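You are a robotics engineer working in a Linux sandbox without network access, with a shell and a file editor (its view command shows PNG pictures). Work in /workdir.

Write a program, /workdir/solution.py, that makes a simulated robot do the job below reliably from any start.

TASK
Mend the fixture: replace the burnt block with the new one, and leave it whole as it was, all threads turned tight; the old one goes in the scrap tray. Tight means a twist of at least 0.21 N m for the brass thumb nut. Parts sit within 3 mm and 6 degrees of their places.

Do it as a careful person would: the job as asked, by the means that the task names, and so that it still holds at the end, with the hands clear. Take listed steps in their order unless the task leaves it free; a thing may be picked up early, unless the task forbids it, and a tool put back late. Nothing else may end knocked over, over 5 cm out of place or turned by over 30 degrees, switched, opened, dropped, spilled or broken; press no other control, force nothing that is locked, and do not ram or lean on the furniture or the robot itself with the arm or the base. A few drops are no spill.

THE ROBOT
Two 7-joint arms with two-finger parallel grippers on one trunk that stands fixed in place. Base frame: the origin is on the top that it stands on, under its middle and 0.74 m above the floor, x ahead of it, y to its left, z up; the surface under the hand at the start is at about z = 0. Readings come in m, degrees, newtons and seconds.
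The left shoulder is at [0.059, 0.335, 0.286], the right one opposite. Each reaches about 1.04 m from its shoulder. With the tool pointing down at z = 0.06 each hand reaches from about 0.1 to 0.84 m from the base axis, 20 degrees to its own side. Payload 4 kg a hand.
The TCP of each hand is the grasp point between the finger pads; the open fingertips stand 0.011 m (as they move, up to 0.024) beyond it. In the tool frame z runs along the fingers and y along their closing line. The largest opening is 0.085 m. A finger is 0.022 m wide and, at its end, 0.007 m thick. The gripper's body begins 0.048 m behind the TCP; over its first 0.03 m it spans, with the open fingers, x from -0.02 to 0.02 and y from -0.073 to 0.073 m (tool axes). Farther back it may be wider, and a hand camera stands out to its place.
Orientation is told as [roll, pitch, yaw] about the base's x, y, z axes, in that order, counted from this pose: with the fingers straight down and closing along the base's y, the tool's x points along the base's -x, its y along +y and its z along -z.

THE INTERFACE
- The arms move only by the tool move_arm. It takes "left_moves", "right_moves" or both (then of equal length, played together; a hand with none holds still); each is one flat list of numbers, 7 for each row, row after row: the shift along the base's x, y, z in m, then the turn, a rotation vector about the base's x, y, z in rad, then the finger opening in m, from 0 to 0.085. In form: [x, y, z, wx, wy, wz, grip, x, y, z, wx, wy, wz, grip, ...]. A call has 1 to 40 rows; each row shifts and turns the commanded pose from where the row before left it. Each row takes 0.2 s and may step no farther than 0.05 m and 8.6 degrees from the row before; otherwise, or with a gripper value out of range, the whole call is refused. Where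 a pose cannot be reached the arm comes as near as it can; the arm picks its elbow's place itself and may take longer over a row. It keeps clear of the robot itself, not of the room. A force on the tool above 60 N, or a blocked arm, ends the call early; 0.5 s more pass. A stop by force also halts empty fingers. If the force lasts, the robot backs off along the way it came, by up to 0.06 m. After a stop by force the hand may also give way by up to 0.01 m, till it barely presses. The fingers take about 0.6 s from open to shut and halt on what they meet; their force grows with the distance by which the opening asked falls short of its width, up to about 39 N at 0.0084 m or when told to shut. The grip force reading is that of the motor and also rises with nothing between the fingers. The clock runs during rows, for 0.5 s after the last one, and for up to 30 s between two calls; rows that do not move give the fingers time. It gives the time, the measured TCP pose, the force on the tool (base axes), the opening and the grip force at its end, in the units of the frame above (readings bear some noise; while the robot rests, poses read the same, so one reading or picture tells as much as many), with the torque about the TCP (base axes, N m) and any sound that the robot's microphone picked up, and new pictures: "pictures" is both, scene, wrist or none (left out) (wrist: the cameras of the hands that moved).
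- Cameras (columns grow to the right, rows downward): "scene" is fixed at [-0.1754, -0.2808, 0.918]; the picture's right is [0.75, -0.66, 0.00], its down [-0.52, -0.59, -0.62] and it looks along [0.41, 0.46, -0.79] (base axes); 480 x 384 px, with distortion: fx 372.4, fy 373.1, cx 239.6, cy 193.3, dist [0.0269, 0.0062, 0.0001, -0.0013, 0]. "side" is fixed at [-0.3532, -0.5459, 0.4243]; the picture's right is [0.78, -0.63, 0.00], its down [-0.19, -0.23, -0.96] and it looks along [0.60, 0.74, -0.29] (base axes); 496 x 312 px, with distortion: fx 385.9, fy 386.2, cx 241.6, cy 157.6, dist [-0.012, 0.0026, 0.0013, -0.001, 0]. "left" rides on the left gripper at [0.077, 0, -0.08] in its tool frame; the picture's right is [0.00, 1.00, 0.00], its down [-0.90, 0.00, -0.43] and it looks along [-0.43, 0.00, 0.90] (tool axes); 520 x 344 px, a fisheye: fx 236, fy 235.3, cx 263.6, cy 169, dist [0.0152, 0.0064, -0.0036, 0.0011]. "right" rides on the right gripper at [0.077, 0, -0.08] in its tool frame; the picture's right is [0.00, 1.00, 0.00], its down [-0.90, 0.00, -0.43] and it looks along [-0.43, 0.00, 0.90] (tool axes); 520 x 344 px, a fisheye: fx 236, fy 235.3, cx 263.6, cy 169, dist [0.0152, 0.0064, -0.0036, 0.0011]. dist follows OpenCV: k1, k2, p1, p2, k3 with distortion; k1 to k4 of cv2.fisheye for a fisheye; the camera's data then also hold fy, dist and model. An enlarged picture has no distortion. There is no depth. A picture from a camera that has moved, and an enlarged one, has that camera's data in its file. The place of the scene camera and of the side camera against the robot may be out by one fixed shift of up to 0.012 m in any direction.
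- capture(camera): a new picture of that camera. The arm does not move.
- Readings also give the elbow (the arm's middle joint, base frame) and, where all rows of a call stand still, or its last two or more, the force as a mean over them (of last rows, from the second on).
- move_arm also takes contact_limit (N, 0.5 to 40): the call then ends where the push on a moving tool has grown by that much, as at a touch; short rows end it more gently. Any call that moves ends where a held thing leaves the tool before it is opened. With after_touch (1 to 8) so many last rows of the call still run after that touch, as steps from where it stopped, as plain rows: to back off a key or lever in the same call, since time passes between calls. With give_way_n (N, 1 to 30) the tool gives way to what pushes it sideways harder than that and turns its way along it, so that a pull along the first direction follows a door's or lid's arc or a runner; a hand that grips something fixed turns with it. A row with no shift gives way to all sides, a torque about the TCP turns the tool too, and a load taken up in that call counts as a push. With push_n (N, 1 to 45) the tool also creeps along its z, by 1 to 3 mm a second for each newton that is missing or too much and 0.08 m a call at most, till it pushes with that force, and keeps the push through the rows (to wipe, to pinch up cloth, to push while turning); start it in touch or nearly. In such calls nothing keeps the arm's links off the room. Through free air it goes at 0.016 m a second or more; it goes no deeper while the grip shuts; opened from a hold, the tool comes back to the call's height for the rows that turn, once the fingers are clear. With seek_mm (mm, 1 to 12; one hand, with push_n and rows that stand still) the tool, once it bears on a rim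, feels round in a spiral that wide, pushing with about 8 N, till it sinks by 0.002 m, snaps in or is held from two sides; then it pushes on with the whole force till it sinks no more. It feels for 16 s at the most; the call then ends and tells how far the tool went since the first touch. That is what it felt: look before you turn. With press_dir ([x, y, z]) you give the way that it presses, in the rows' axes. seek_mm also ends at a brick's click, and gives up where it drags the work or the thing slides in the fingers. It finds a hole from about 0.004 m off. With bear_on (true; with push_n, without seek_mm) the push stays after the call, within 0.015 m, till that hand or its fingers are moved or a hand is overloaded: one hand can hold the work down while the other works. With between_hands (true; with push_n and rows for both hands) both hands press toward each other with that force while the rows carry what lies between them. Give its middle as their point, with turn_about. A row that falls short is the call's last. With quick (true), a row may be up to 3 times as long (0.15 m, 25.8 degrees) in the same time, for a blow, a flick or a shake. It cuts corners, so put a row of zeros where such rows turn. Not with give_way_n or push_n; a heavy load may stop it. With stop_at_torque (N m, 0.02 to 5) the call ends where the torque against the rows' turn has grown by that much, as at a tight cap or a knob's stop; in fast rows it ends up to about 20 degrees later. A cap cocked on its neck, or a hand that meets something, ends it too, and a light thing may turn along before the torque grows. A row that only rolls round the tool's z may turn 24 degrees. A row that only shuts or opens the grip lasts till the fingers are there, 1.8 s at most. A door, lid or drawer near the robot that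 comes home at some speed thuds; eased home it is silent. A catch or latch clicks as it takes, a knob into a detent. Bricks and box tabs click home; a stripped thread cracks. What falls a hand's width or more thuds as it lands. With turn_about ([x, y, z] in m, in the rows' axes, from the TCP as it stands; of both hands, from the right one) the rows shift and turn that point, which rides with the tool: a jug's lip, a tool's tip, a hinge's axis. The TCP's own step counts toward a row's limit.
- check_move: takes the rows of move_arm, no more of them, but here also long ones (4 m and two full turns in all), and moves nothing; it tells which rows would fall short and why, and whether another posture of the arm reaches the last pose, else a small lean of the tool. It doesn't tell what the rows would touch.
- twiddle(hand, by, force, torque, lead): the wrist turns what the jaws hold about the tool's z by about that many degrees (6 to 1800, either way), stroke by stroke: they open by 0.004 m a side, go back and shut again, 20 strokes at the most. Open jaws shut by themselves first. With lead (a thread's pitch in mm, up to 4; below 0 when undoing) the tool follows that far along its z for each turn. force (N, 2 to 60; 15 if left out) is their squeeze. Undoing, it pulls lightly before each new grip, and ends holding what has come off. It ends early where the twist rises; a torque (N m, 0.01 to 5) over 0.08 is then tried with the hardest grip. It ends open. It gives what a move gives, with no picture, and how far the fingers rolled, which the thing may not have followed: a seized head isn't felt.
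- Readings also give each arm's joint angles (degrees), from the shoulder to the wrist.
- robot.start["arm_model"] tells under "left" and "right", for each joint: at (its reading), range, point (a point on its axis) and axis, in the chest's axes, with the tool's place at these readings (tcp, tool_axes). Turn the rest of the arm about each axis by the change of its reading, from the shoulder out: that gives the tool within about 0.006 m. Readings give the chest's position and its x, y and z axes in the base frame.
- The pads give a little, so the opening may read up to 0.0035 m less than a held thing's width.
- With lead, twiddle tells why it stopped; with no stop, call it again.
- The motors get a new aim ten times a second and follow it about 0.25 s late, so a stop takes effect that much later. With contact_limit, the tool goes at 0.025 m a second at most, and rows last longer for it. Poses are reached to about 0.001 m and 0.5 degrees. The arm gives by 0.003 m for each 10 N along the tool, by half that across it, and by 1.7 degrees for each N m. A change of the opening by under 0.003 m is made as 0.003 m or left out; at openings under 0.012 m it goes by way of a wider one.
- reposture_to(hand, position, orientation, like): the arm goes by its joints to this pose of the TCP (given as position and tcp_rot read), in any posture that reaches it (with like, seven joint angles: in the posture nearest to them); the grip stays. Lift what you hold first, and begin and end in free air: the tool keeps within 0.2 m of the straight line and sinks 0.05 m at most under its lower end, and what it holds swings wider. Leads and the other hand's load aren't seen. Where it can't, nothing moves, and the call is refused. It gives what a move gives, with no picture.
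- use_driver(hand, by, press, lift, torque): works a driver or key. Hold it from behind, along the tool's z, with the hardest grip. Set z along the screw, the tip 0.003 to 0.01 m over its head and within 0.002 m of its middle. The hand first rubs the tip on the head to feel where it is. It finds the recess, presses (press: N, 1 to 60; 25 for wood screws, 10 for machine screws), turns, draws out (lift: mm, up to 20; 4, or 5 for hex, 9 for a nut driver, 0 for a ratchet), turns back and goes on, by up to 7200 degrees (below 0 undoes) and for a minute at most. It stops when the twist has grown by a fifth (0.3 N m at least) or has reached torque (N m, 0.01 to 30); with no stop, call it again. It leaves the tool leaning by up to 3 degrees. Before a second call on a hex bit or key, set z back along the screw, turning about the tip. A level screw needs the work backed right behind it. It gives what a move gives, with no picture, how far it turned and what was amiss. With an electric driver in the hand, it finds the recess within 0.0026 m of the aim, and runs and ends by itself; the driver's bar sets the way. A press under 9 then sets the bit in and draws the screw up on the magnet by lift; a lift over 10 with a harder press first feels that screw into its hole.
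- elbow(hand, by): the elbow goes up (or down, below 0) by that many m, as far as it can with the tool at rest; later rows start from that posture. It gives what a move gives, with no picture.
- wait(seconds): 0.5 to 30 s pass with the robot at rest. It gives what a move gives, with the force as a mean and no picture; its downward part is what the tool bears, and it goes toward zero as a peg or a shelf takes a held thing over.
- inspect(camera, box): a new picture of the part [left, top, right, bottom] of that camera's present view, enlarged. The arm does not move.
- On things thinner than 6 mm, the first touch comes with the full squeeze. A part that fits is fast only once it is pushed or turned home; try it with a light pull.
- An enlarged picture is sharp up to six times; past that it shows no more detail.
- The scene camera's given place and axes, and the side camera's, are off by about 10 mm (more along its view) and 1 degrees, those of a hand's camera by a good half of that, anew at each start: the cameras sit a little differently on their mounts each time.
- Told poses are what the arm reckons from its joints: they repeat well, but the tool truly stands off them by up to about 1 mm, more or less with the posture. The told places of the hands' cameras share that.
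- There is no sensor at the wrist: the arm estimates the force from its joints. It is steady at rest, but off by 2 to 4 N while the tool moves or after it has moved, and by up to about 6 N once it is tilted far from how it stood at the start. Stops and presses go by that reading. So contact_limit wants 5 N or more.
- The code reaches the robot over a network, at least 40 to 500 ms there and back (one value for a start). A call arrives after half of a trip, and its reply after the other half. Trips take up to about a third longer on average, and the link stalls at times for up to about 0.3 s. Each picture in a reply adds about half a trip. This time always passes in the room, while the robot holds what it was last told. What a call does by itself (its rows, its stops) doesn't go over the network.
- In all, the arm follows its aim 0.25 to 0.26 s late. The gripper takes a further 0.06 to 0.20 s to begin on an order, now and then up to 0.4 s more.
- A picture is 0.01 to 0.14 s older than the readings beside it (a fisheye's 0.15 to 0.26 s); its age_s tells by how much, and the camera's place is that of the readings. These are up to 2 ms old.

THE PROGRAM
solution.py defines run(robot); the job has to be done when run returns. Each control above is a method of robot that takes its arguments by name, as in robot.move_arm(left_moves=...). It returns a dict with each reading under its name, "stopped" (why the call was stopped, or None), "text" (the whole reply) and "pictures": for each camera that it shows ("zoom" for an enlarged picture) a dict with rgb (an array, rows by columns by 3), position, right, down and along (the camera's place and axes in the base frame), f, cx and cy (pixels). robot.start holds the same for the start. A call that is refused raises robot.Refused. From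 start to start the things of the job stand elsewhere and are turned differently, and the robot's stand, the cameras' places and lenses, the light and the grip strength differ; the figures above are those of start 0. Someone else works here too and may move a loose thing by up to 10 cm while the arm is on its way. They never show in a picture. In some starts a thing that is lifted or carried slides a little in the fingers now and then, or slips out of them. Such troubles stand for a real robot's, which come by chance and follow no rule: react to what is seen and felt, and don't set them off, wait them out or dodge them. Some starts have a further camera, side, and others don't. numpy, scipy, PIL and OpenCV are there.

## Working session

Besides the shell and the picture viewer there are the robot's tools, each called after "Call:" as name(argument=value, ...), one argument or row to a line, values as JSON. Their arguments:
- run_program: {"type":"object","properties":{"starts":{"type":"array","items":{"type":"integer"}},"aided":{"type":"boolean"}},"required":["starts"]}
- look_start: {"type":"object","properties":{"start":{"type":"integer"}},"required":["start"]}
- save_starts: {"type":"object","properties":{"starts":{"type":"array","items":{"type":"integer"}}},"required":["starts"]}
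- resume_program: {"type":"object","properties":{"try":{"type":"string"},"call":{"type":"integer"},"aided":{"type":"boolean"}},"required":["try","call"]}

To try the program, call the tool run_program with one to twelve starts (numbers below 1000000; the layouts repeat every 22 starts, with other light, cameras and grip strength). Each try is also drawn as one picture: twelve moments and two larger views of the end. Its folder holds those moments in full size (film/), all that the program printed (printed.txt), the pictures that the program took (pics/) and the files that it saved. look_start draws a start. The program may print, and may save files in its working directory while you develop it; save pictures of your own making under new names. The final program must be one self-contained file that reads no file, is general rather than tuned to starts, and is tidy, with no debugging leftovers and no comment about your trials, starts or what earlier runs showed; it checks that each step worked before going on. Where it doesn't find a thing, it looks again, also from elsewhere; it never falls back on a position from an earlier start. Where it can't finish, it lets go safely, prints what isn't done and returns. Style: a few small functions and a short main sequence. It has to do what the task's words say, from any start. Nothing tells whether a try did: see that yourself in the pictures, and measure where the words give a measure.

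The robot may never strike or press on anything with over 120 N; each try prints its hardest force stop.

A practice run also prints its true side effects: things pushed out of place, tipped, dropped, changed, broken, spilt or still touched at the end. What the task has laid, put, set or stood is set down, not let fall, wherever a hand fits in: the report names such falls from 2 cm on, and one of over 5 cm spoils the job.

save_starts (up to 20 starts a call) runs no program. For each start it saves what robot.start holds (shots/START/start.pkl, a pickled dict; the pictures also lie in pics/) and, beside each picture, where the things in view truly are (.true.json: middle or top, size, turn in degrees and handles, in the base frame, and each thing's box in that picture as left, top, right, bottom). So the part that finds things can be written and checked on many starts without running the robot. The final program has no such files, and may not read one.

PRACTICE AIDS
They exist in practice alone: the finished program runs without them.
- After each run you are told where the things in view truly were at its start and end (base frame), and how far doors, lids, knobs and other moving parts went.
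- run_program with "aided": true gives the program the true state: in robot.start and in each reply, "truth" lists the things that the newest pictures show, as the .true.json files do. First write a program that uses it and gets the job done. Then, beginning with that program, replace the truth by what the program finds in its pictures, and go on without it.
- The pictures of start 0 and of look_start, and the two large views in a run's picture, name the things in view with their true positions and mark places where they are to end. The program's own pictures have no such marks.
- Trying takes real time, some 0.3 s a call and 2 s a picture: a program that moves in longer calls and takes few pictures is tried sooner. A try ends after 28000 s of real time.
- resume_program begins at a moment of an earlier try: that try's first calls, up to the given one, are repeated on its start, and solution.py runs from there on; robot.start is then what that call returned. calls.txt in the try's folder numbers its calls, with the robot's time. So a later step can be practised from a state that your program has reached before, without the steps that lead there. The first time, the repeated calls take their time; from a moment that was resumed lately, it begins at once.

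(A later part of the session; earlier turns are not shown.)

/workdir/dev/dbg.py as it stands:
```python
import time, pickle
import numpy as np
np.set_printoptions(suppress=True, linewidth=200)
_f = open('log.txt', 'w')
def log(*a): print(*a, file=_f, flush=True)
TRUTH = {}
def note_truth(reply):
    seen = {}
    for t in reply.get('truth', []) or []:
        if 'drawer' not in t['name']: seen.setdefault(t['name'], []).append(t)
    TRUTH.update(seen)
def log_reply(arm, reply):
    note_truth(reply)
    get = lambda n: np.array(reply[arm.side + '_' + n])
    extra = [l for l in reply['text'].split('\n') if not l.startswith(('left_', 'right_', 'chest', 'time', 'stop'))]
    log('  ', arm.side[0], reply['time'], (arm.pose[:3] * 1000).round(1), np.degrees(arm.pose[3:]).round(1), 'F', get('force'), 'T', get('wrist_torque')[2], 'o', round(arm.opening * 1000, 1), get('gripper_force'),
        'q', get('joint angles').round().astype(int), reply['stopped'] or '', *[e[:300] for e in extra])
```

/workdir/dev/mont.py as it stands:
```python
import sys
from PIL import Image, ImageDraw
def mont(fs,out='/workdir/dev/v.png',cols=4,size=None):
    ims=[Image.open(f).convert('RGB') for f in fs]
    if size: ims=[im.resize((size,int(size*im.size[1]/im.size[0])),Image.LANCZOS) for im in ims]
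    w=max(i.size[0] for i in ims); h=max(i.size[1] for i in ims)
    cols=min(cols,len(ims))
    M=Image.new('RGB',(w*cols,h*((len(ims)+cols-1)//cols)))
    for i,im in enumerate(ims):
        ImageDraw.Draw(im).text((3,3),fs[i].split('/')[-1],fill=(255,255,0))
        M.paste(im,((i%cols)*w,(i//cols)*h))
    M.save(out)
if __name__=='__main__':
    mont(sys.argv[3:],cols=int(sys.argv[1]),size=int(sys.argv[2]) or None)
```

Call:
run_program(
  starts=[0,2,3,5,9,10,11,15,16,18,21,6],
  aided=true,
)

```text
start 0: the program ran to its end; ended at 50 s after 32 calls; force stops 0; side effects: none; picture: runs/012_start0/film.png
truly, at the start (base frame, m): fixture base middle [0.221, 0.25, 0.071], turned -114.0 degrees; new block middle [0.059, -0.102, 0.015], turned -37.0 degrees; blue nest plate middle [0.22, 0.25, 0.083], turned -114.0 degrees; black spacer middle [0.251, 0.319, 0.1], turned -114.0 degrees; black spacer middle [0.19, 0.181, 0.1], turned -114.0 degrees; press bar middle [0.22, 0.25, 0.112], turned -114.0 degrees; brass thumb nut middle [0.251, 0.319, 0.133], turned -114.0 degrees; brass thumb nut middle [0.19, 0.181, 0.133], turned -114.0 degrees; burnt block middle [0.22, 0.25, 0.067], turned -114.0 degrees; scrap tray top [0.235, -0.16, 0.004], turned -90.0 degrees; bottom left small parts cabinet drawer middle [0.565, 0.095, 0.339], slid to 0.0 (shut 0.0, open 0.125); bottom second small parts cabinet drawer middle [0.565, -0.002, 0.339], slid to 0.0 (shut 0.0, open 0.125); third left small parts cabinet drawer middle [0.565, 0.095, 0.412], slid to 0.0 (shut 0.0, open 0.125); third second small parts cabinet drawer middle [0.565, -0.002, 0.412], slid to 0.0 (shut 0.0, open 0.125); bottom third small parts cabinet drawer middle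 [0.565, -0.099, 0.339], slid to 0.0 (shut 0.0, open 0.125); second left small parts cabinet drawer middle [0.565, 0.095, 0.485], slid to 0.0 (shut 0.0, open 0.125)
truly, at the end (base frame, m): fixture base middle [0.221, 0.25, 0.071], turned -114.0 degrees; new block middle [0.059, -0.102, 0.015], turned -37.0 degrees; blue nest plate middle [0.22, 0.25, 0.083], turned -114.0 degrees; black spacer middle [0.19, 0.181, 0.1], turned -114.0 degrees; press bar middle [0.22, 0.25, 0.112], turned -114.0 degrees; brass thumb nut middle [0.251, 0.319, 0.133], turned -114.0 degrees; brass thumb nut middle [0.19, 0.181, 0.133], turned -114.0 degrees; burnt block middle [0.22, 0.25, 0.067], turned -114.0 degrees; scrap tray top [0.235, -0.16, 0.004], turned -90.0 degrees; leaflet middle [0.457, 0.213, 0.133], turned -91.0 degrees; top left small parts cabinet drawer middle [0.565, 0.095, 0.558], slid to 0.0 (shut 0.0, open 0.125); bottom left small parts cabinet drawer middle [0.565, 0.095, 0.339], slid to 0.0 (shut 0.0, open 0.125); second left small parts cabinet drawer middle [0.565, 0.095, 0.485], slid to 0.0 (shut 0.0, open 0.125); third left small parts cabinet drawer middle [0.565, 0.095, 0.412], slid to 0.0 (shut 0.0, open 0.125); bottom second small parts cabinet drawer middle [0.565, -0.002, 0.339], slid to 0.0 (shut 0.0, open 0.125); top second small parts cabinet drawer middle [0.565, -0.002, 0.558], slid to 0.0 (shut 0.0, open 0.125)
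truly, parts that move: bottom left small parts cabinet drawer slides from 0 (shut) to 125 (open) mm: 0 at the start, 0 to 0 on the way, 0 at the end; bottom second small parts cabinet drawer slides from 0 (shut) to 125 (open) mm: 0 at the start, 0 to 0 on the way, 0 at the end; third left small parts cabinet drawer slides from 0 (shut) to 125 (open) mm: 0 at the start, 0 to 0 on the way, 0 at the end; third second small parts cabinet drawer slides from 0 (shut) to 125 (open) mm: 0 at the start, 0 to 0 on the way, 0 at the end; bottom third small parts cabinet drawer slides from 0 (shut) to 125 (open) mm: 0 at the start, 0 to 0 on the way, 0 at the end; second left small parts cabinet drawer slides from 0 (shut) to 125 (open) mm: 0 at the start, 0 to 0 on the way, 0 at the end; second right small parts cabinet drawer slides from 0 (shut) to 125 (open) mm: 0 at the start, 0 to 0 on the way, 0 at the end; third right small parts cabinet drawer slides from 0 (shut) to 125 (open) mm: 0 at the start, 0 to 0 on the way, 0 at the end
right [-0.24  0.47] 50.0

start 2: the program ran to its end; ended at 43 s after 32 calls; force stops 0; side effects: none; picture: runs/012_start2/film.png
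truly, at the start (base frame, m): fixture base middle [0.151, 0.572, 0.071], turned -79.0 degrees; new block middle [0.293, 0.425, 0.015], turned 60.0 degrees; blue nest plate middle [0.151, 0.572, 0.083], turned -79.0 degrees; black spacer middle [0.137, 0.645, 0.1], turned -79.0 degrees; black spacer middle [0.166, 0.498, 0.1], turned -79.0 degrees; press bar middle [0.151, 0.572, 0.112], turned -79.0 degrees; brass thumb nut middle [0.137, 0.645, 0.133], turned -79.0 degrees; brass thumb nut middle [0.166, 0.498, 0.133], turned -79.0 degrees; burnt block middle [0.151, 0.572, 0.067], turned -79.0 degrees; scrap tray top [0.095, 0.174, 0.004], turned 96.0 degrees; bottom right small parts cabinet drawer middle [0.565, 0.154, 0.339], slid to 0.0 (shut 0.0, open 0.125); third right small parts cabinet drawer middle [0.565, 0.154, 0.412], slid to 0.0 (shut 0.0, open 0.125); second right small parts cabinet drawer middle [0.565, 0.154, 0.485], slid to 0.0 (shut 0.0, open 0.125); bottom third small parts cabinet drawer middle [0.565, 0.251, 0.339], slid to 0.0 (shut 0.0, open 0.125); third third small parts cabinet drawer middle [0.565, 0.251, 0.412], slid to 0.0 (shut 0.0, open 0.125); top right small parts cabinet drawer middle [0.565, 0.154, 0.558], slid to 0.0 (shut 0.0, open 0.125)
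truly, at the end (base frame, m): fixture base middle [0.151, 0.572, 0.071], turned -79.0 degrees; new block middle [0.293, 0.425, 0.015], turned 60.0 degrees; blue nest plate middle [0.151, 0.572, 0.083], turned -79.0 degrees; black spacer middle [0.137, 0.645, 0.1], turned -79.0 degrees; black spacer middle [0.166, 0.498, 0.1], turned -79.0 degrees; press bar middle [0.151, 0.572, 0.112], turned -79.0 degrees; brass thumb nut middle [0.137, 0.645, 0.133], turned -79.0 degrees; brass thumb nut middle [0.166, 0.498, 0.133], turned -79.0 degrees; burnt block middle [0.151, 0.572, 0.067], turned -79.0 degrees; scrap tray top [0.095, 0.174, 0.004], turned 96.0 degrees; leaflet middle [0.483, 0.404, 0.133], turned -92.0 degrees; bottom left small parts cabinet drawer middle [0.565, 0.445, 0.339], slid to 0.0 (shut 0.0, open 0.125); third left small parts cabinet drawer middle [0.565, 0.445, 0.412], slid to 0.0 (shut 0.0, open 0.125)
truly, parts that move: bottom right small parts cabinet drawer slides from 0 (shut) to 125 (open) mm: 0 at the start, 0 to 0 on the way, 0 at the end; third right small parts cabinet drawer slides from 0 (shut) to 125 (open) mm: 0 at the start, 0 to 0 on the way, 0 at the end; second right small parts cabinet drawer slides from 0 (shut) to 125 (open) mm: 0 at the start, 0 to 0 on the way, 0 at the end; bottom third small parts cabinet drawer slides from 0 (shut) to 125 (open) mm: 0 at the start, 0 to 0 on the way, 0 at the end; third third small parts cabinet drawer slides from 0 (shut) to 125 (open) mm: 0 at the start, 0 to 0 on the way, 0 at the end; top right small parts cabinet drawer slides from 0 (shut) to 125 (open) mm: 0 at the start, 0 to 0 on the way, 0 at the end; second second small parts cabinet drawer slides from 0 (shut) to 125 (open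) mm: 0 at the start, 0 to 0 on the way, 0 at the end; third second small parts cabinet drawer slides from 0 (shut) to 125 (open) mm: 0 at the start, 0 to 0 on the way, 0 at the end
left [-0.03 -0.25] 43.1

start 3: the program ran to its end; ended at 47 s after 32 calls; force stops 0; side effects: none; picture: runs/012_start3/film.png
truly, at the start (base frame, m): fixture base middle [0.186, 0.592, 0.071], turned -98.0 degrees; new block middle [0.068, 0.136, 0.015], turned -179.0 degrees; blue nest plate middle [0.186, 0.592, 0.083], turned -98.0 degrees; black spacer middle [0.197, 0.667, 0.1], turned -98.0 degrees; black spacer middle [0.175, 0.518, 0.1], turned -98.0 degrees; press bar middle [0.186, 0.592, 0.112], turned -98.0 degrees; brass thumb nut middle [0.197, 0.667, 0.133], turned -98.0 degrees; brass thumb nut middle [0.175, 0.518, 0.133], turned -98.0 degrees; burnt block middle [0.186, 0.592, 0.067], turned -98.0 degrees; scrap tray top [0.235, 0.19, 0.004], turned -90.0 degrees; bottom right small parts cabinet drawer middle [0.565, 0.154, 0.339], slid to 0.0 (shut 0.0, open 0.125); third right small parts cabinet drawer middle [0.565, 0.154, 0.412], slid to 0.0 (shut 0.0, open 0.125); bottom third small parts cabinet drawer middle [0.565, 0.251, 0.339], slid to 0.0 (shut 0.0, open 0.125); second right small parts cabinet drawer middle [0.565, 0.154, 0.485], slid to 0.0 (shut 0.0, open 0.125); third third small parts cabinet drawer middle [0.565, 0.251, 0.412], slid to 0.0 (shut 0.0, open 0.125); top right small parts cabinet drawer middle [0.565, 0.154, 0.558], slid to 0.0 (shut 0.0, open 0.125)
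truly, at the end (base frame, m): fixture base middle [0.186, 0.592, 0.071], turned -98.0 degrees; new block middle [0.068, 0.136, 0.015], turned -179.0 degrees; blue nest plate middle [0.186, 0.592, 0.083], turned -98.0 degrees; black spacer middle [0.197, 0.667, 0.1], turned -98.0 degrees; black spacer middle [0.175, 0.518, 0.1], turned -98.0 degrees; press bar middle [0.186, 0.592, 0.112], turned -98.0 degrees; brass thumb nut middle [0.197, 0.667, 0.133], turned -98.0 degrees; brass thumb nut middle [0.175, 0.518, 0.133], turned -98.0 degrees; burnt block middle [0.186, 0.592, 0.067], turned -98.0 degrees; scrap tray top [0.235, 0.19, 0.004], turned -90.0 degrees; leaflet middle [0.439, 0.521, 0.133], turned -76.0 degrees; bottom left small parts cabinet drawer middle [0.565, 0.445, 0.339], slid to 0.0 (shut 0.0, open 0.125); third left small parts cabinet drawer middle [0.565, 0.445, 0.412], slid to 0.0 (shut 0.0, open 0.125); second left small parts cabinet drawer middle [0.565, 0.445, 0.485], slid to 0.0 (shut 0.0, open 0.125)
truly, parts that move: bottom right small parts cabinet drawer slides from 0 (shut) to 125 (open) mm: 0 at the start, 0 to 0 on the way, 0 at the end; third right small parts cabinet drawer slides from 0 (shut) to 125 (open) mm: 0 at the start, 0 to 0 on the way, 0 at the end; bottom third small parts cabinet drawer slides from 0 (shut) to 125 (open) mm: 0 at the start, 0 to 0 on the way, 0 at the end; second right small parts cabinet drawer slides from 0 (shut) to 125 (open) mm: 0 at the start, 0 to 0 on the way, 0 at the end; third third small parts cabinet drawer slides from 0 (shut) to 125 (open) mm: 0 at the start, 0 to 0 on the way, 0 at the end; top right small parts cabinet drawer slides from 0 (shut) to 125 (open) mm: 0 at the start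, 0 to 0 on the way, 0 at the end; second second small parts cabinet drawer slides from 0 (shut) to 125 (open) mm: 0 at the start, 0 to 0 on the way, 0 at the end; third second small parts cabinet drawer slides from 0 (shut) to 125 (open) mm: 0 at the start, 0 to 0 on the way, 0 at the end
left [ 0.09 -0.25] 46.4

start 5: the program ran to its end; ended at 44 s after 32 calls; force stops 0; side effects: none; picture: runs/012_start5/film.png
truly, at the start (base frame, m): fixture base middle [0.243, 0.041, 0.071], turned -105.0 degrees; new block middle [0.022, -0.127, 0.015], turned 79.0 degrees; blue nest plate middle [0.243, 0.041, 0.083], turned -105.0 degrees; black spacer middle [0.262, 0.113, 0.1], turned -105.0 degrees; black spacer middle [0.223, -0.031, 0.1], turned -105.0 degrees; press bar middle [0.243, 0.041, 0.112], turned -105.0 degrees; brass thumb nut middle [0.262, 0.113, 0.133], turned -105.0 degrees; brass thumb nut middle [0.223, -0.031, 0.133], turned -105.0 degrees; burnt block middle [0.243, 0.041, 0.067], turned -105.0 degrees; scrap tray top [0.235, -0.21, 0.004], turned -90.0 degrees; third right small parts cabinet drawer middle [0.565, -0.246, 0.412], slid to 0.0 (shut 0.0, open 0.125); third third small parts cabinet drawer middle [0.565, -0.149, 0.412], slid to 0.0 (shut 0.0, open 0.125); bottom right small parts cabinet drawer middle [0.565, -0.246, 0.339], slid to 0.0 (shut 0.0, open 0.125); second right small parts cabinet drawer middle [0.565, -0.246, 0.485], slid to 0.0 (shut 0.0, open 0.125); bottom third small parts cabinet drawer middle [0.565, -0.149, 0.339], slid to 0.0 (shut 0.0, open 0.125); second third small parts cabinet drawer middle [0.565, -0.149, 0.485], slid to 0.0 (shut 0.0, open 0.125)
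truly, at the end (base frame, m): fixture base middle [0.243, 0.041, 0.071], turned -105.0 degrees; new block middle [0.022, -0.127, 0.015], turned 79.0 degrees; blue nest plate middle [0.243, 0.041, 0.083], turned -105.0 degrees; black spacer middle [0.262, 0.113, 0.1], turned -105.0 degrees; black spacer middle [0.223, -0.031, 0.1], turned -105.0 degrees; press bar middle [0.243, 0.041, 0.112], turned -105.0 degrees; brass thumb nut middle [0.262, 0.113, 0.133], turned -105.0 degrees; brass thumb nut middle [0.223, -0.031, 0.133], turned -105.0 degrees; burnt block middle [0.243, 0.041, 0.067], turned -105.0 degrees; scrap tray top [0.235, -0.21, 0.004], turned -90.0 degrees; top right small parts cabinet drawer middle [0.565, -0.246, 0.558], slid to 0.0 (shut 0.0, open 0.125); leaflet middle [0.481, 0.047, 0.133], turned -82.0 degrees; bottom left small parts cabinet drawer middle [0.565, 0.045, 0.339], slid to 0.0 (shut 0.0, open 0.125); second right small parts cabinet drawer middle [0.565, -0.246, 0.485], slid to 0.0 (shut 0.0, open 0.125); top third small parts cabinet drawer middle [0.565, -0.149, 0.558], slid to 0.0 (shut 0.0, open 0.125); bottom second small parts cabinet drawer middle [0.565, -0.052, 0.339], slid to 0.0 (shut 0.0, open 0.125)
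truly, parts that move: third right small parts cabinet drawer slides from 0 (shut) to 125 (open) mm: 0 at the start, 0 to 0 on the way, 0 at the end; third third small parts cabinet drawer slides from 0 (shut) to 125 (open) mm: 0 at the start, 0 to 0 on the way, 0 at the end; bottom right small parts cabinet drawer slides from 0 (shut) to 125 (open) mm: 0 at the start, 0 to 0 on the way, 0 at the end; second right small parts cabinet drawer slides from 0 (shut) to 125 (open) mm: 0 at the start, 0 to 0 on the way, 0 at the end; bottom third small parts cabinet drawer slides from 0 (shut) to 125 (open) mm: 0 at the start, 0 to 0 on the way, 0 at the end; second third small parts cabinet drawer slides from 0 (shut) to 125 (open) mm: 0 at the start, 0 to 0 on the way, 0 at the end; second second small parts cabinet drawer slides from 0 (shut) to 125 (open) mm: 0 at the start, 0 to 0 on the way, 0 at the end; second left small parts cabinet drawer slides from 0 (shut) to 125 (open) mm: 0 at the start, 0 to 0 on the way, 0 at the end
left [0.36 0.47] 44.0

start 9: the program ran to its end; ended at 53 s after 32 calls; force stops 0; side effects: none; picture: runs/012_start9/film.png
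truly, at the start (base frame, m): fixture base middle [0.151, 0.117, 0.071], turned -81.0 degrees; new block middle [0.108, -0.189, 0.015], turned -65.0 degrees; blue nest plate middle [0.151, 0.117, 0.083], turned -81.0 degrees; black spacer middle [0.139, 0.192, 0.1], turned -81.0 degrees; black spacer middle [0.162, 0.043, 0.1], turned -81.0 degrees; press bar middle [0.151, 0.117, 0.112], turned -81.0 degrees; brass thumb nut middle [0.139, 0.192, 0.133], turned -81.0 degrees; brass thumb nut middle [0.162, 0.043, 0.133], turned -81.0 degrees; burnt block middle [0.151, 0.117, 0.067], turned -81.0 degrees; scrap tray top [0.235, -0.26, 0.004], turned -90.0 degrees; bottom left small parts cabinet drawer middle [0.565, -0.005, 0.339], slid to 0.0 (shut 0.0, open 0.125); bottom second small parts cabinet drawer middle [0.565, -0.102, 0.339], slid to 0.0 (shut 0.0, open 0.125); third left small parts cabinet drawer middle [0.565, -0.005, 0.412], slid to 0.0 (shut 0.0, open 0.125); third second small parts cabinet drawer middle [0.565, -0.102, 0.412], slid to 0.0 (shut 0.0, open 0.125); bottom third small parts cabinet drawer middle [0.565, -0.199, 0.339], slid to 0.0 (shut 0.0, open 0.125); second left small parts cabinet drawer middle [0.565, -0.005, 0.485], slid to 0.0 (shut 0.0, open 0.125)
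truly, at the end (base frame, m): fixture base middle [0.151, 0.117, 0.071], turned -81.0 degrees; new block middle [0.108, -0.189, 0.015], turned -65.0 degrees; blue nest plate middle [0.151, 0.117, 0.083], turned -81.0 degrees; black spacer middle [0.139, 0.192, 0.1], turned -81.0 degrees; black spacer middle [0.162, 0.043, 0.1], turned -81.0 degrees; press bar middle [0.151, 0.117, 0.112], turned -81.0 degrees; brass thumb nut middle [0.139, 0.192, 0.133], turned -81.0 degrees; brass thumb nut middle [0.162, 0.043, 0.133], turned -81.0 degrees; burnt block middle [0.151, 0.117, 0.067], turned -81.0 degrees; scrap tray top [0.235, -0.26, 0.004], turned -90.0 degrees; leaflet middle [0.444, 0.077, 0.133], turned -79.0 degrees; bottom left small parts cabinet drawer middle [0.565, -0.005, 0.339], slid to 0.0 (shut 0.0, open 0.125); top left small parts cabinet drawer middle [0.565, -0.005, 0.558], slid to 0.0 (shut 0.0, open 0.125); third left small parts cabinet drawer middle [0.565, -0.005, 0.412], slid to 0.0 (shut 0.0, open 0.125)
truly, parts that move: bottom left small parts cabinet drawer slides from 0 (shut) to 125 (open) mm: 0 at the start, 0 to 0 on the way, 0 at the end; bottom second small parts cabinet drawer slides from 0 (shut) to 125 (open) mm: 0 at the start, 0 to 0 on the way, 0 at the end; third left small parts cabinet drawer slides from 0 (shut) to 125 (open) mm: 0 at the start, 0 to 0 on the way, 0 at the end; third second small parts cabinet drawer slides from 0 (shut) to 125 (open) mm: 0 at the start, 0 to 0 on the way, 0 at the end; bottom third small parts cabinet drawer slides from 0 (shut) to 125 (open) mm: 0 at the start, 0 to 0 on the way, 0 at the end; second left small parts cabinet drawer slides from 0 (shut) to 125 (open) mm: 0 at the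 start, 0 to 0 on the way, 0 at the end; second right small parts cabinet drawer slides from 0 (shut) to 125 (open) mm: 0 at the start, 0 to 0 on the way, 0 at the end; third right small parts cabinet drawer slides from 0 (shut) to 125 (open) mm: 0 at the start, 0 to 0 on the way, 0 at the end
right [-0.23  0.54] 53.2

start 10: the program ran to its end; ended at 48 s after 32 calls; force stops 0; side effects: none; picture: runs/012_start10/film.png
truly, at the start (base frame, m): fixture base middle [0.202, -0.086, 0.071], turned 107.0 degrees; new block middle [-0.012, -0.132, 0.015], turned 168.0 degrees; blue nest plate middle [0.202, -0.086, 0.083], turned 107.0 degrees; black spacer middle [0.225, -0.158, 0.1], turned 107.0 degrees; black spacer middle [0.18, -0.014, 0.1], turned 107.0 degrees; press bar middle [0.202, -0.086, 0.112], turned 107.0 degrees; brass thumb nut middle [0.225, -0.158, 0.133], turned 107.0 degrees; brass thumb nut middle [0.18, -0.014, 0.133], turned 107.0 degrees; burnt block middle [0.202, -0.086, 0.067], turned 107.0 degrees; scrap tray top [0.015, 0.16, 0.004], turned 90.0 degrees
truly, at the end (base frame, m): fixture base middle [0.202, -0.086, 0.071], turned 107.0 degrees; new block middle [-0.012, -0.132, 0.015], turned 168.0 degrees; blue nest plate middle [0.202, -0.086, 0.083], turned 107.0 degrees; black spacer middle [0.225, -0.158, 0.1], turned 107.0 degrees; black spacer middle [0.18, -0.014, 0.1], turned 107.0 degrees; press bar middle [0.202, -0.086, 0.112], turned 107.0 degrees; brass thumb nut middle [0.225, -0.158, 0.133], turned 107.0 degrees; brass thumb nut middle [0.18, -0.014, 0.133], turned 107.0 degrees; burnt block middle [0.202, -0.086, 0.067], turned 107.0 degrees; scrap tray top [0.015, 0.16, 0.004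], turned 90.0 degrees; scrap tray middle [0.015, 0.16, 0.015], turned 90.0 degrees
left [0.5  0.18] 48.3

start 11: the program ran to its end; ended at 44 s after 32 calls; force stops 0; side effects: none; picture: runs/012_start11/film.png
truly, at the start (base frame, m): fixture base middle [0.192, -0.123, 0.071], turned 59.0 degrees; new block middle [0.159, 0.103, 0.015], turned 140.0 degrees; blue nest plate middle [0.192, -0.123, 0.083], turned 59.0 degrees; black spacer middle [0.153, -0.187, 0.1], turned 59.0 degrees; black spacer middle [0.231, -0.059, 0.1], turned 59.0 degrees; press bar middle [0.192, -0.123, 0.112], turned 59.0 degrees; brass thumb nut middle [0.153, -0.187, 0.133], turned 59.0 degrees; brass thumb nut middle [0.231, -0.059, 0.133], turned 59.0 degrees; burnt block middle [0.192, -0.123, 0.067], turned 59.0 degrees; scrap tray top [0.015, 0.16, 0.004], turned 90.0 degrees
truly, at the end (base frame, m): fixture base middle [0.192, -0.123, 0.071], turned 59.0 degrees; new block middle [0.159, 0.103, 0.015], turned 140.0 degrees; blue nest plate middle [0.192, -0.123, 0.083], turned 59.0 degrees; black spacer middle [0.153, -0.187, 0.1], turned 59.0 degrees; black spacer middle [0.231, -0.059, 0.1], turned 59.0 degrees; press bar middle [0.192, -0.123, 0.112], turned 59.0 degrees; brass thumb nut middle [0.153, -0.187, 0.133], turned 59.0 degrees; brass thumb nut middle [0.231, -0.059, 0.133], turned 59.0 degrees; burnt block middle [0.192, -0.123, 0.067], turned 59.0 degrees; scrap tray top [0.015, 0.16, 0.004], turned 90.0 degrees; scrap tray middle [0.015, 0.16, 0.015], turned 90.0 degrees
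left [ 0.6  -0.18] 44.1

start 15: the program ran to its end; ended at 61 s after 29 calls; force stops 0; side effects: none; picture: runs/012_start15/film.png
truly, at the start (base frame, m): fixture base middle [0.175, 0.144, 0.071], turned -49.0 degrees; new block middle [0.066, -0.198, 0.015], turned -117.0 degrees; blue nest plate middle [0.175, 0.144, 0.083], turned -49.0 degrees; black spacer middle [0.125, 0.2, 0.1], turned -49.0 degrees; black spacer middle [0.224, 0.087, 0.1], turned -49.0 degrees; press bar middle [0.175, 0.144, 0.112], turned -49.0 degrees; brass thumb nut middle [0.125, 0.2, 0.133], turned -49.0 degrees; brass thumb nut middle [0.224, 0.087, 0.133], turned -49.0 degrees; burnt block middle [0.175, 0.144, 0.067], turned -49.0 degrees; scrap tray top [0.22, -0.121, 0.004], turned 69.0 degrees; bottom left small parts cabinet drawer middle [0.565, 0.045, 0.339], slid to 0.0 (shut 0.0, open 0.125); bottom second small parts cabinet drawer middle [0.565, -0.052, 0.339], slid to 0.0 (shut 0.0, open 0.125); third left small parts cabinet drawer middle [0.565, 0.045, 0.412], slid to 0.0 (shut 0.0, open 0.125); leaflet middle [0.452, 0.077, 0.133], turned -94.0 degrees; third second small parts cabinet drawer middle [0.565, -0.052, 0.412], slid to 0.0 (shut 0.0, open 0.125); second left small parts cabinet drawer middle [0.565, 0.045, 0.485], slid to 0.0 (shut 0.0, open 0.125)
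truly, at the end (base frame, m): fixture base middle [0.175, 0.144, 0.071], turned -49.0 degrees; new block middle [0.066, -0.198, 0.015], turned -117.0 degrees; blue nest plate middle [0.175, 0.144, 0.083], turned -49.0 degrees; black spacer middle [0.125, 0.2, 0.1], turned -49.0 degrees; black spacer middle [0.224, 0.087, 0.1], turned -49.0 degrees; press bar middle [0.175, 0.144, 0.112], turned -49.0 degrees; brass thumb nut middle [0.125, 0.2, 0.133], turned -49.0 degrees; brass thumb nut middle [0.224, 0.087, 0.133], turned -49.0 degrees; burnt block middle [0.175, 0.144, 0.067], turned -49.0 degrees; scrap tray top [0.22, -0.121, 0.004], turned 69.0 degrees; leaflet middle [0.452, 0.077, 0.133], turned -94.0 degrees; scrap tray middle [0.22, -0.121, 0.015], turned 69.0 degrees; top left small parts cabinet drawer middle [0.565, 0.045, 0.558], slid to 0.0 (shut 0.0, open 0.125); bottom left small parts cabinet drawer middle [0.565, 0.045, 0.339], slid to 0.0 (shut 0.0, open 0.125); third left small parts cabinet drawer middle [0.565, 0.045, 0.412], slid to 0.0 (shut 0.0, open 0.125); second left small parts cabinet drawer middle [0.565, 0.045, 0.485], slid to 0.0 (shut 0.0, open 0.125)
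truly, parts that move: bottom left small parts cabinet drawer slides from 0 (shut) to 125 (open) mm: 0 at the start, 0 to 0 on the way, 0 at the end; bottom second small parts cabinet drawer slides from 0 (shut) to 125 (open) mm: 0 at the start, 0 to 0 on the way, 0 at the end; third left small parts cabinet drawer slides from 0 (shut) to 125 (open) mm: 0 at the start, 0 to 0 on the way, 0 at the end; third second small parts cabinet drawer slides from 0 (shut) to 125 (open) mm: 0 at the start, 0 to 0 on the way, 0 at the end; second left small parts cabinet drawer slides from 0 (shut) to 125 (open) mm: 0 at the start, 0 to 0 on the way, 0 at the end; second right small parts cabinet drawer slides from 0 (shut) to 125 (open) mm: 0 at the start, 0 to 0 on the way, 0 at the end; third right small parts cabinet drawer slides from 0 (shut) to 125 (open) mm: 0 at the start, 0 to 0 on the way, 0 at the end; top right small parts cabinet drawer slides from 0 (shut) to 125 (open) mm: 0 at the start, 0 to 0 on the way, 0 at the end
right [-0.31  0.63] 60.4

start 16: the program ran to its end; ended at 47 s after 29 calls; force stops 0; side effects: none; picture: runs/012_start16/film.png
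truly, at the start (base frame, m): fixture base middle [0.156, 0.146, 0.071], turned -96.0 degrees; new block middle [0.01, -0.199, 0.015], turned -84.0 degrees; blue nest plate middle [0.156, 0.146, 0.083], turned -96.0 degrees; black spacer middle [0.165, 0.22, 0.1], turned -96.0 degrees; black spacer middle [0.148, 0.071, 0.1], turned -96.0 degrees; press bar middle [0.156, 0.146, 0.112], turned -96.0 degrees; brass thumb nut middle [0.165, 0.22, 0.133], turned -96.0 degrees; brass thumb nut middle [0.148, 0.071, 0.133], turned -96.0 degrees; burnt block middle [0.156, 0.146, 0.067], turned -96.0 degrees; scrap tray top [0.277, -0.117, 0.004], turned -94.0 degrees; bottom left small parts cabinet drawer middle [0.565, -0.055, 0.339], slid to 0.0 (shut 0.0, open 0.125); third left small parts cabinet drawer middle [0.565, -0.055, 0.412], slid to 0.0 (shut 0.0, open 0.125); leaflet middle [0.497, 0.03, 0.133], turned -93.0 degrees; bottom second small parts cabinet drawer middle [0.565, -0.152, 0.339], slid to 0.0 (shut 0.0, open 0.125); second left small parts cabinet drawer middle [0.565, -0.055, 0.485], slid to 0.0 (shut 0.0, open 0.125); third second small parts cabinet drawer middle [0.565, -0.152, 0.412], slid to 0.0 (shut 0.0, open 0.125)
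truly, at the end (base frame, m): fixture base middle [0.156, 0.146, 0.071], turned -96.0 degrees; new block middle [0.01, -0.199, 0.015], turned -84.0 degrees; blue nest plate middle [0.156, 0.146, 0.083], turned -96.0 degrees; black spacer middle [0.165, 0.22, 0.1], turned -96.0 degrees; black spacer middle [0.148, 0.071, 0.1], turned -96.0 degrees; press bar middle [0.156, 0.146, 0.112], turned -96.0 degrees; brass thumb nut middle [0.165, 0.22, 0.133], turned -96.0 degrees; brass thumb nut middle [0.148, 0.071, 0.133], turned -96.0 degrees; burnt block middle [0.156, 0.146, 0.067], turned -96.0 degrees; scrap tray top [0.277, -0.117, 0.004], turned -94.0 degrees; scrap tray middle [0.277, -0.117, 0.015], turned -94.0 degrees; leaflet middle [0.497, 0.03, 0.133], turned -93.0 degrees
truly, parts that move: bottom left small parts cabinet drawer slides from 0 (shut) to 125 (open) mm: 0 at the start, 0 to 0 on the way, 0 at the end; third left small parts cabinet drawer slides from 0 (shut) to 125 (open) mm: 0 at the start, 0 to 0 on the way, 0 at the end; bottom second small parts cabinet drawer slides from 0 (shut) to 125 (open) mm: 0 at the start, 0 to 0 on the way, 0 at the end; second left small parts cabinet drawer slides from 0 (shut) to 125 (open) mm: 0 at the start, 0 to 0 on the way, 0 at the end; third second small parts cabinet drawer slides from 0 (shut) to 125 (open) mm: 0 at the start, 0 to 0 on the way, 0 at the end; second right small parts cabinet drawer slides from 0 (shut) to 125 (open) mm: 0 at the start, 0 to 0 on the way, 0 at the end; third right small parts cabinet drawer slides from 0 (shut) to 125 (open) mm: 0 at the start, 0 to 0 on the way, 0 at the end; second third small parts cabinet drawer slides from 0 (shut) to 125 (open) mm: 0 at the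 start, 0 to 0 on the way, 0 at the end
right [-0.28  0.58] 46.7

start 18: the program ran to its end; ended at 51 s after 32 calls; force stops 0; side effects: none; picture: runs/012_start18/film.png
truly, at the start (base frame, m): fixture base middle [0.151, 0.589, 0.071], turned -141.0 degrees; new block middle [0.012, 0.212, 0.015], turned -127.0 degrees; blue nest plate middle [0.151, 0.589, 0.083], turned -141.0 degrees; black spacer middle [0.209, 0.636, 0.1], turned -141.0 degrees; black spacer middle [0.093, 0.541, 0.1], turned -141.0 degrees; press bar middle [0.151, 0.589, 0.112], turned -141.0 degrees; brass thumb nut middle [0.209, 0.636, 0.133], turned -141.0 degrees; brass thumb nut middle [0.093, 0.541, 0.133], turned -141.0 degrees; burnt block middle [0.151, 0.589, 0.067], turned -141.0 degrees; scrap tray top [0.185, 0.14, 0.004], turned -90.0 degrees; bottom right small parts cabinet drawer middle [0.515, 0.104, 0.339], slid to 0.0 (shut 0.0, open 0.125); third right small parts cabinet drawer middle [0.515, 0.104, 0.412], slid to 0.0 (shut 0.0, open 0.125); second right small parts cabinet drawer middle [0.515, 0.104, 0.485], slid to 0.0 (shut 0.0, open 0.125); bottom third small parts cabinet drawer middle [0.515, 0.201, 0.339], slid to 0.0 (shut 0.0, open 0.125); third third small parts cabinet drawer middle [0.515, 0.201, 0.412], slid to 0.0 (shut 0.0, open 0.125); second third small parts cabinet drawer middle [0.515, 0.201, 0.485], slid to 0.0 (shut 0.0, open 0.125)
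truly, at the end (base frame, m): fixture base middle [0.151, 0.589, 0.071], turned -141.0 degrees; new block middle [0.012, 0.212, 0.015], turned -127.0 degrees; blue nest plate middle [0.151, 0.589, 0.083], turned -141.0 degrees; black spacer middle [0.209, 0.636, 0.1], turned -141.0 degrees; black spacer middle [0.093, 0.541, 0.1], turned -141.0 degrees; press bar middle [0.151, 0.589, 0.112], turned -141.0 degrees; brass thumb nut middle [0.209, 0.636, 0.133], turned -141.0 degrees; brass thumb nut middle [0.093, 0.541, 0.133], turned -141.0 degrees; burnt block middle [0.151, 0.589, 0.067], turned -141.0 degrees; scrap tray top [0.185, 0.14, 0.004], turned -90.0 degrees; leaflet middle [0.434, 0.448, 0.133], turned -92.0 degrees; bottom left small parts cabinet drawer middle [0.515, 0.395, 0.339], slid to 0.0 (shut 0.0, open 0.125); third left small parts cabinet drawer middle [0.515, 0.395, 0.412], slid to 0.0 (shut 0.0, open 0.125)
truly, parts that move: bottom right small parts cabinet drawer slides from 0 (shut) to 125 (open) mm: 0 at the start, 0 to 0 on the way, 0 at the end; third right small parts cabinet drawer slides from 0 (shut) to 125 (open) mm: 0 at the start, 0 to 0 on the way, 0 at the end; second right small parts cabinet drawer slides from 0 (shut) to 125 (open) mm: 0 at the start, 0 to 0 on the way, 0 at the end; bottom third small parts cabinet drawer slides from 0 (shut) to 125 (open) mm: 0 at the start, 0 to 0 on the way, 0 at the end; third third small parts cabinet drawer slides from 0 (shut) to 125 (open) mm: 0 at the start, 0 to 0 on the way, 0 at the end; second third small parts cabinet drawer slides from 0 (shut) to 125 (open) mm: 0 at the start, 0 to 0 on the way, 0 at the end; second second small parts cabinet drawer slides from 0 (shut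) to 125 (open) mm: 0 at the start, 0 to 0 on the way, 0 at the end; third second small parts cabinet drawer slides from 0 (shut) to 125 (open) mm: 0 at the start, 0 to 0 on the way, 0 at the end
left [ 0.05 -0.25] 50.9

start 21: the program ran to its end; ended at 47 s after 32 calls; force stops 0; side effects: none; picture: runs/012_start21/film.png
truly, at the start (base frame, m): fixture base middle [0.273, 0.135, 0.071], turned -87.0 degrees; new block middle [0.029, -0.159, 0.015], turned -26.0 degrees; blue nest plate middle [0.273, 0.135, 0.083], turned -87.0 degrees; black spacer middle [0.269, 0.209, 0.1], turned -87.0 degrees; black spacer middle [0.276, 0.06, 0.1], turned -87.0 degrees; press bar middle [0.273, 0.135, 0.112], turned -87.0 degrees; brass thumb nut middle [0.269, 0.209, 0.133], turned -87.0 degrees; brass thumb nut middle [0.276, 0.06, 0.133], turned -87.0 degrees; burnt block middle [0.273, 0.135, 0.067], turned -87.0 degrees; scrap tray top [0.235, -0.21, 0.004], turned -90.0 degrees; bottom second small parts cabinet drawer middle [0.565, -0.051, 0.339], slid to 0.0 (shut 0.0, open 0.125); third second small parts cabinet drawer middle [0.565, -0.051, 0.412], slid to 0.0 (shut 0.0, open 0.125); bottom left small parts cabinet drawer middle [0.565, 0.046, 0.339], slid to 0.0 (shut 0.0, open 0.125); bottom third small parts cabinet drawer middle [0.565, -0.148, 0.339], slid to 0.0 (shut 0.0, open 0.125); third left small parts cabinet drawer middle [0.565, 0.046, 0.412], slid to 0.0 (shut 0.0, open 0.125); third third small parts cabinet drawer middle [0.565, -0.148, 0.412], slid to 0.0 (shut 0.0, open 0.125)
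truly, at the end (base frame, m): fixture base middle [0.273, 0.135, 0.071], turned -87.0 degrees; new block middle [0.029, -0.159, 0.015], turned -26.0 degrees; blue nest plate middle [0.273, 0.135, 0.083], turned -87.0 degrees; black spacer middle [0.269, 0.209, 0.1], turned -87.0 degrees; black spacer middle [0.276, 0.06, 0.1], turned -87.0 degrees; press bar middle [0.273, 0.135, 0.112], turned -87.0 degrees; brass thumb nut middle [0.269, 0.209, 0.133], turned -87.0 degrees; brass thumb nut middle [0.276, 0.06, 0.133], turned -87.0 degrees; burnt block middle [0.273, 0.135, 0.067], turned -87.0 degrees; scrap tray top [0.235, -0.21, 0.004], turned -90.0 degrees; top right small parts cabinet drawer middle [0.565, -0.245, 0.558], slid to 0.0 (shut 0.0, open 0.125); leaflet middle [0.479, 0.102, 0.133], turned -85.0 degrees; bottom left small parts cabinet drawer middle [0.565, 0.046, 0.339], slid to 0.0 (shut 0.0, open 0.125); third left small parts cabinet drawer middle [0.565, 0.046, 0.412], slid to 0.0 (shut 0.0, open 0.125); second right small parts cabinet drawer middle [0.565, -0.245, 0.485], slid to 0.0 (shut 0.0, open 0.125); top third small parts cabinet drawer middle [0.565, -0.148, 0.558], slid to 0.0 (shut 0.0, open 0.125)
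truly, parts that move: bottom second small parts cabinet drawer slides from 0 (shut) to 125 (open) mm: 0 at the start, 0 to 0 on the way, 0 at the end; third second small parts cabinet drawer slides from 0 (shut) to 125 (open) mm: 0 at the start, 0 to 0 on the way, 0 at the end; bottom left small parts cabinet drawer slides from 0 (shut) to 125 (open) mm: 0 at the start, 0 to 0 on the way, 0 at the end; bottom third small parts cabinet drawer slides from 0 (shut) to 125 (open) mm: 0 at the start, 0 to 0 on the way, 0 at the end; third left small parts cabinet drawer slides from 0 (shut) to 125 (open) mm: 0 at the start, 0 to 0 on the way, 0 at the end; third third small parts cabinet drawer slides from 0 (shut) to 125 (open) mm: 0 at the start, 0 to 0 on the way, 0 at the end; second right small parts cabinet drawer slides from 0 (shut) to 125 (open) mm: 0 at the start, 0 to 0 on the way, 0 at the end; third right small parts cabinet drawer slides from 0 (shut) to 125 (open) mm: 0 at the start, 0 to 0 on the way, 0 at the end
left [0.2  0.64] 47.1

start 6: the program ran to its end; ended at 53 s after 32 calls; force stops 0; side effects: none; picture: runs/012_start6/film.png
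truly, at the start (base frame, m): fixture base middle [0.187, 0.057, 0.071], turned -93.0 degrees; new block middle [-0.038, -0.107, 0.015], turned 103.0 degrees; blue nest plate middle [0.187, 0.057, 0.083], turned -93.0 degrees; black spacer middle [0.191, 0.131, 0.1], turned -93.0 degrees; black spacer middle [0.183, -0.018, 0.1], turned -93.0 degrees; press bar middle [0.187, 0.057, 0.112], turned -93.0 degrees; brass thumb nut middle [0.191, 0.131, 0.133], turned -93.0 degrees; brass thumb nut middle [0.183, -0.018, 0.133], turned -93.0 degrees; burnt block middle [0.187, 0.057, 0.067], turned -93.0 degrees; scrap tray top [0.146, -0.187, 0.004], turned -94.0 degrees; bottom second small parts cabinet drawer middle [0.515, -0.101, 0.339], slid to 0.0 (shut 0.0, open 0.125); third second small parts cabinet drawer middle [0.515, -0.101, 0.412], slid to 0.0 (shut 0.0, open 0.125); bottom third small parts cabinet drawer middle [0.515, -0.198, 0.339], slid to 0.0 (shut 0.0, open 0.125); third third small parts cabinet drawer middle [0.515, -0.198, 0.412], slid to 0.0 (shut 0.0, open 0.125); second second small parts cabinet drawer middle [0.515, -0.101, 0.485], slid to 0.0 (shut 0.0, open 0.125); second third small parts cabinet drawer middle [0.515, -0.198, 0.485], slid to 0.0 (shut 0.0, open 0.125)
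truly, at the end (base frame, m): fixture base middle [0.187, 0.057, 0.071], turned -93.0 degrees; new block middle [-0.038, -0.107, 0.015], turned 103.0 degrees; blue nest plate middle [0.187, 0.057, 0.083], turned -93.0 degrees; black spacer middle [0.191, 0.131, 0.1], turned -93.0 degrees; black spacer middle [0.183, -0.018, 0.1], turned -93.0 degrees; press bar middle [0.187, 0.057, 0.112], turned -93.0 degrees; brass thumb nut middle [0.191, 0.131, 0.133], turned -93.0 degrees; brass thumb nut middle [0.183, -0.018, 0.133], turned -93.0 degrees; burnt block middle [0.187, 0.057, 0.067], turned -93.0 degrees; scrap tray top [0.146, -0.187, 0.004], turned -94.0 degrees; leaflet middle [0.427, 0.038, 0.133], turned -82.0 degrees; bottom left small parts cabinet drawer middle [0.515, -0.004, 0.339], slid to 0.0 (shut 0.0, open 0.125); third left small parts cabinet drawer middle [0.515, -0.004, 0.412], slid to 0.0 (shut 0.0, open 0.125); bottom second small parts cabinet drawer middle [0.515, -0.101, 0.339], slid to 0.0 (shut 0.0, open 0.125); third second small parts cabinet drawer middle [0.515, -0.101, 0.412], slid to 0.0 (shut 0.0, open 0.125); second left small parts cabinet drawer middle [0.515, -0.004, 0.485], slid to 0.0 (shut 0.0, open 0.125)
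truly, parts that move: bottom second small parts cabinet drawer slides from 0 (shut) to 125 (open) mm: 0 at the start, 0 to 0 on the way, 0 at the end; third second small parts cabinet drawer slides from 0 (shut) to 125 (open) mm: 0 at the start, 0 to 0 on the way, 0 at the end; bottom third small parts cabinet drawer slides from 0 (shut) to 125 (open) mm: 0 at the start, 0 to 0 on the way, 0 at the end; third third small parts cabinet drawer slides from 0 (shut) to 125 (open) mm: 0 at the start, 0 to 0 on the way, 0 at the end; second second small parts cabinet drawer slides from 0 (shut) to 125 (open) mm: 0 at the start, 0 to 0 on the way, 0 at the end; second third small parts cabinet drawer slides from 0 (shut) to 125 (open) mm: 0 at the start, 0 to 0 on the way, 0 at the end; second right small parts cabinet drawer slides from 0 (shut) to 125 (open) mm: 0 at the start, 0 to 0 on the way, 0 at the end; third right small parts cabinet drawer slides from 0 (shut) to 125 (open) mm: 0 at the start, 0 to 0 on the way, 0 at the end
right [0.18 0.46] 53.0
```

```bash
cd /workdir
ls runs/012_start9 runs/012_start9/pics | tr '\n' ' '; cut -c1-200 runs/012_start9/log.txt | grep -v "^zoom" | head -30; grep -h "check" runs/012_start*/log.txt | cut -c1-220
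```

```text
runs/012_start9: calls.txt film film.png log.txt pics printed.txt solution.py  runs/012_start9/pics: 000_left.json 000_left.png 000_right.json 000_right.png 000_scene.json 000_scene.png 000_side.json 000_side.png 010_left.json 010_left.png 011_right.json 011_right.png 020_zoom.json 020_zoom.png 021_right.json 021_right.png 025_zoom.json 025_zoom.png 029_zoom.json 029_zoom.png 032_zoom.json 032_zoom.png 033_zoom.json 033_zoom.png 037_zoom.json 037_zoom.png 038_zoom.json 038_zoom.png    l 0.0 [452.2 367.5 404.1] [ 0.   0.1 -0.1] F [0. 0. 0.] T 0.0 o 85.0 0.0 q [  20   12   33   77   -6   93 -167] 
   r 0.0 [374.  -42.9 328.9] [0. 0. 0.] F [0. 0. 0.] T 0.0 o 85.0 0.0 q [ 35  16 -10  83   3  80 135] 
   l 1.0 [452.1 367.6 404.1] [ 0.   0.1 -0.1] F [0.1 0.  0. ] T 0.0 o 85.0 0.1 q [  20   12   33   77   -6   93 -167]  left hand out of reach, approached as far as the arm can: row 1
   l 6.7 [270.1 330.6 450.3] [   0.1   -0.1 -180. ] F [-0.1  1.3 -0.3] T 0.07 o 20.3 0.1 q [ 71 -24  39  92  15 106 -30]  left joints allow a turn about the tool's z of: [230.0, -170.0]
   l 10.9 [269.8 330.  449.9] [   0.1    0.1 -180. ] F [-0.5  0.5 -0.1] T -0.16 o 20.3 0.1 q [  0 -14   0  92   0 102   0] 
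   r 12.0 [374.  -42.9 328.8] [0. 0. 0.] F [ 0.  -0.4  0.1] T -0.01 o 85.0 0.1 q [ 35  16 -10  83   3  80 135]  right hand out of reach, approached as far as the arm can: row 1
   r 17.2 [ 269.9 -330.6  450. ] [  -0.1   -0.1 -180. ] F [1.9 2.1 0.1] T 0.01 o 19.5 0.1 q [ 13 -14   9  92   2 102  -4]  right joints allow a turn about the tool's z of: [230.0, -230.0]
   r 18.8 [ 269.8 -330.2  450.2] [  -0.1   -0.1 -180. ] F [2.  1.9 0.1] T -0.07 o 19.5 0.1 q [  1 -13   1  92   0 102   0] 
   l 22.4 [309.8 330.  670.8] [  -0.1   31.4 -180.1] F [-0.7  1.4  1.8] T -0.19 o 20.3 0.0 q [  1 -15   0  55   0 109   0] 
   r 25.1 [ 309.8 -330.4  669.7] [   0.1   31.4 -180. ] F [ 0.5  1.2 -0.5] T -0.26 o 19.5 0.0 q [  2 -15   1  55   1 109   0] 
scores [np.float64(-0.23097168800012735), np.float64(0.5384896890997934)]
   r 29.1 [168.6 -50.6 269.6] [   0.3   -0.1 -111.1] F [ 1.  -0.2  2.4] T -0.05 o 19.5 0.1 q [ 54   2 -15 112   1  66  -1] 
model [ 69.   2.   0. 112.   0.  66.  -0.]
   r 30.9 [150.7 117.5 239.5] [  -0.2    0.2 -101.8] F [-0.2  0.2  2.2] T -0.05 o 85.0 0.0 q [ 65  25 -19  89   8  67  -8]  right joints allow a turn about the tool's z of: [210.0, -230.0]
   r 32.4 [150.7 117.1 240.1] [  -0.2    0.1 -101.8] F [0.2 0.1 1. ] T -0.03 o 85.0 0.1 q [ 65  25 -19  89   8  68  -8]  right joints allow a turn about the tool's z of: [210.0, -230.0]
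model [78. 23.  0. 90. -0. 67. -0.]
   r 37.1 [150.6 117.  240.5] [  -0.6    0.2 -222.1] F [-0.4  1.2  1.3] T -0.03 o 85.0 0.2 q [  83   23    7   90   -2   67 -118]  right joints allow a turn about the tool's z of: [90.0, -350.0]
model [  79.   23.    0.   90.    1.   66. -121.]
   r 43.3 [151.  117.1 240.4] [-0.2  0.  18.7] F [0.3 1.  1.1] T -0.19 o 85.0 0.0 q [ 49  31 -47  88  24  71  99]  right joints allow a turn about the tool's z of: [330.0, -110.0]
model [ 79.  23.   0.  90.   0.  67. 120.]
   r 46.8 [139.1 191.8 209.9] [ -0.4  -0.1 -44.2] F [ 1.3 -0.5  0.7] T 0.03 o 85.0 0.1 q [ 65  38 -29  76  18  71  41]  right joints allow a turn about the tool's z of: [0.0, -160.0]
   r 50.0 [162.8  43.2 210.3] [ -0.3   0.  -44.2] F [ 0.6 -0.9  0.3] T -0.13 o 85.0 0.0 q [ 50  20 -33 104  12  59  49]  right joints allow a turn about the tool's z of: [280.0, -180.0]
   r 53.2 [151.5 117.3 301.1] [ 11.3  22.9 -44.2] F [-0.7 -1.2  1.3] T -0.18 o 85.0 0.1 q [ 33  11 -40 104 -10  47  68]  right joints allow a turn about the tool's z of: [250.0, -180.0]
model [ 67.   8.   0. 105. -22.  50.  78.]
   check right 2 [ 0.126  0.201  0.21   0.     0.    -0.809] right hand would fall short: row 2 (row 2: the arm would meet the other arm; short by 0.009 m and 7.0 degrees; no clear posture reaches the last pose from here
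   check right 2 [ 0.164  0.221  0.21   0.     0.    -0.77 ] right hand would fall short: row 2 (row 2: the arm would meet the other arm; short by 0.01 m and 8.0 degrees; no clear posture reaches the last pose from here;
```

```bash
cd /workdir; fs=""; for s in 0 10 18; do d=runs/012_start$s/pics; fs="$fs $(ls $d/*_left.png | sed -n 2p) $(ls $d/*_right.png | sed -n 2p) $(ls $d/*_zoom.png | sed -n '1p;2p;4p;5p')"; done; python3 dev/mont.py 6 330 $fs
```

```text
(no output)
```

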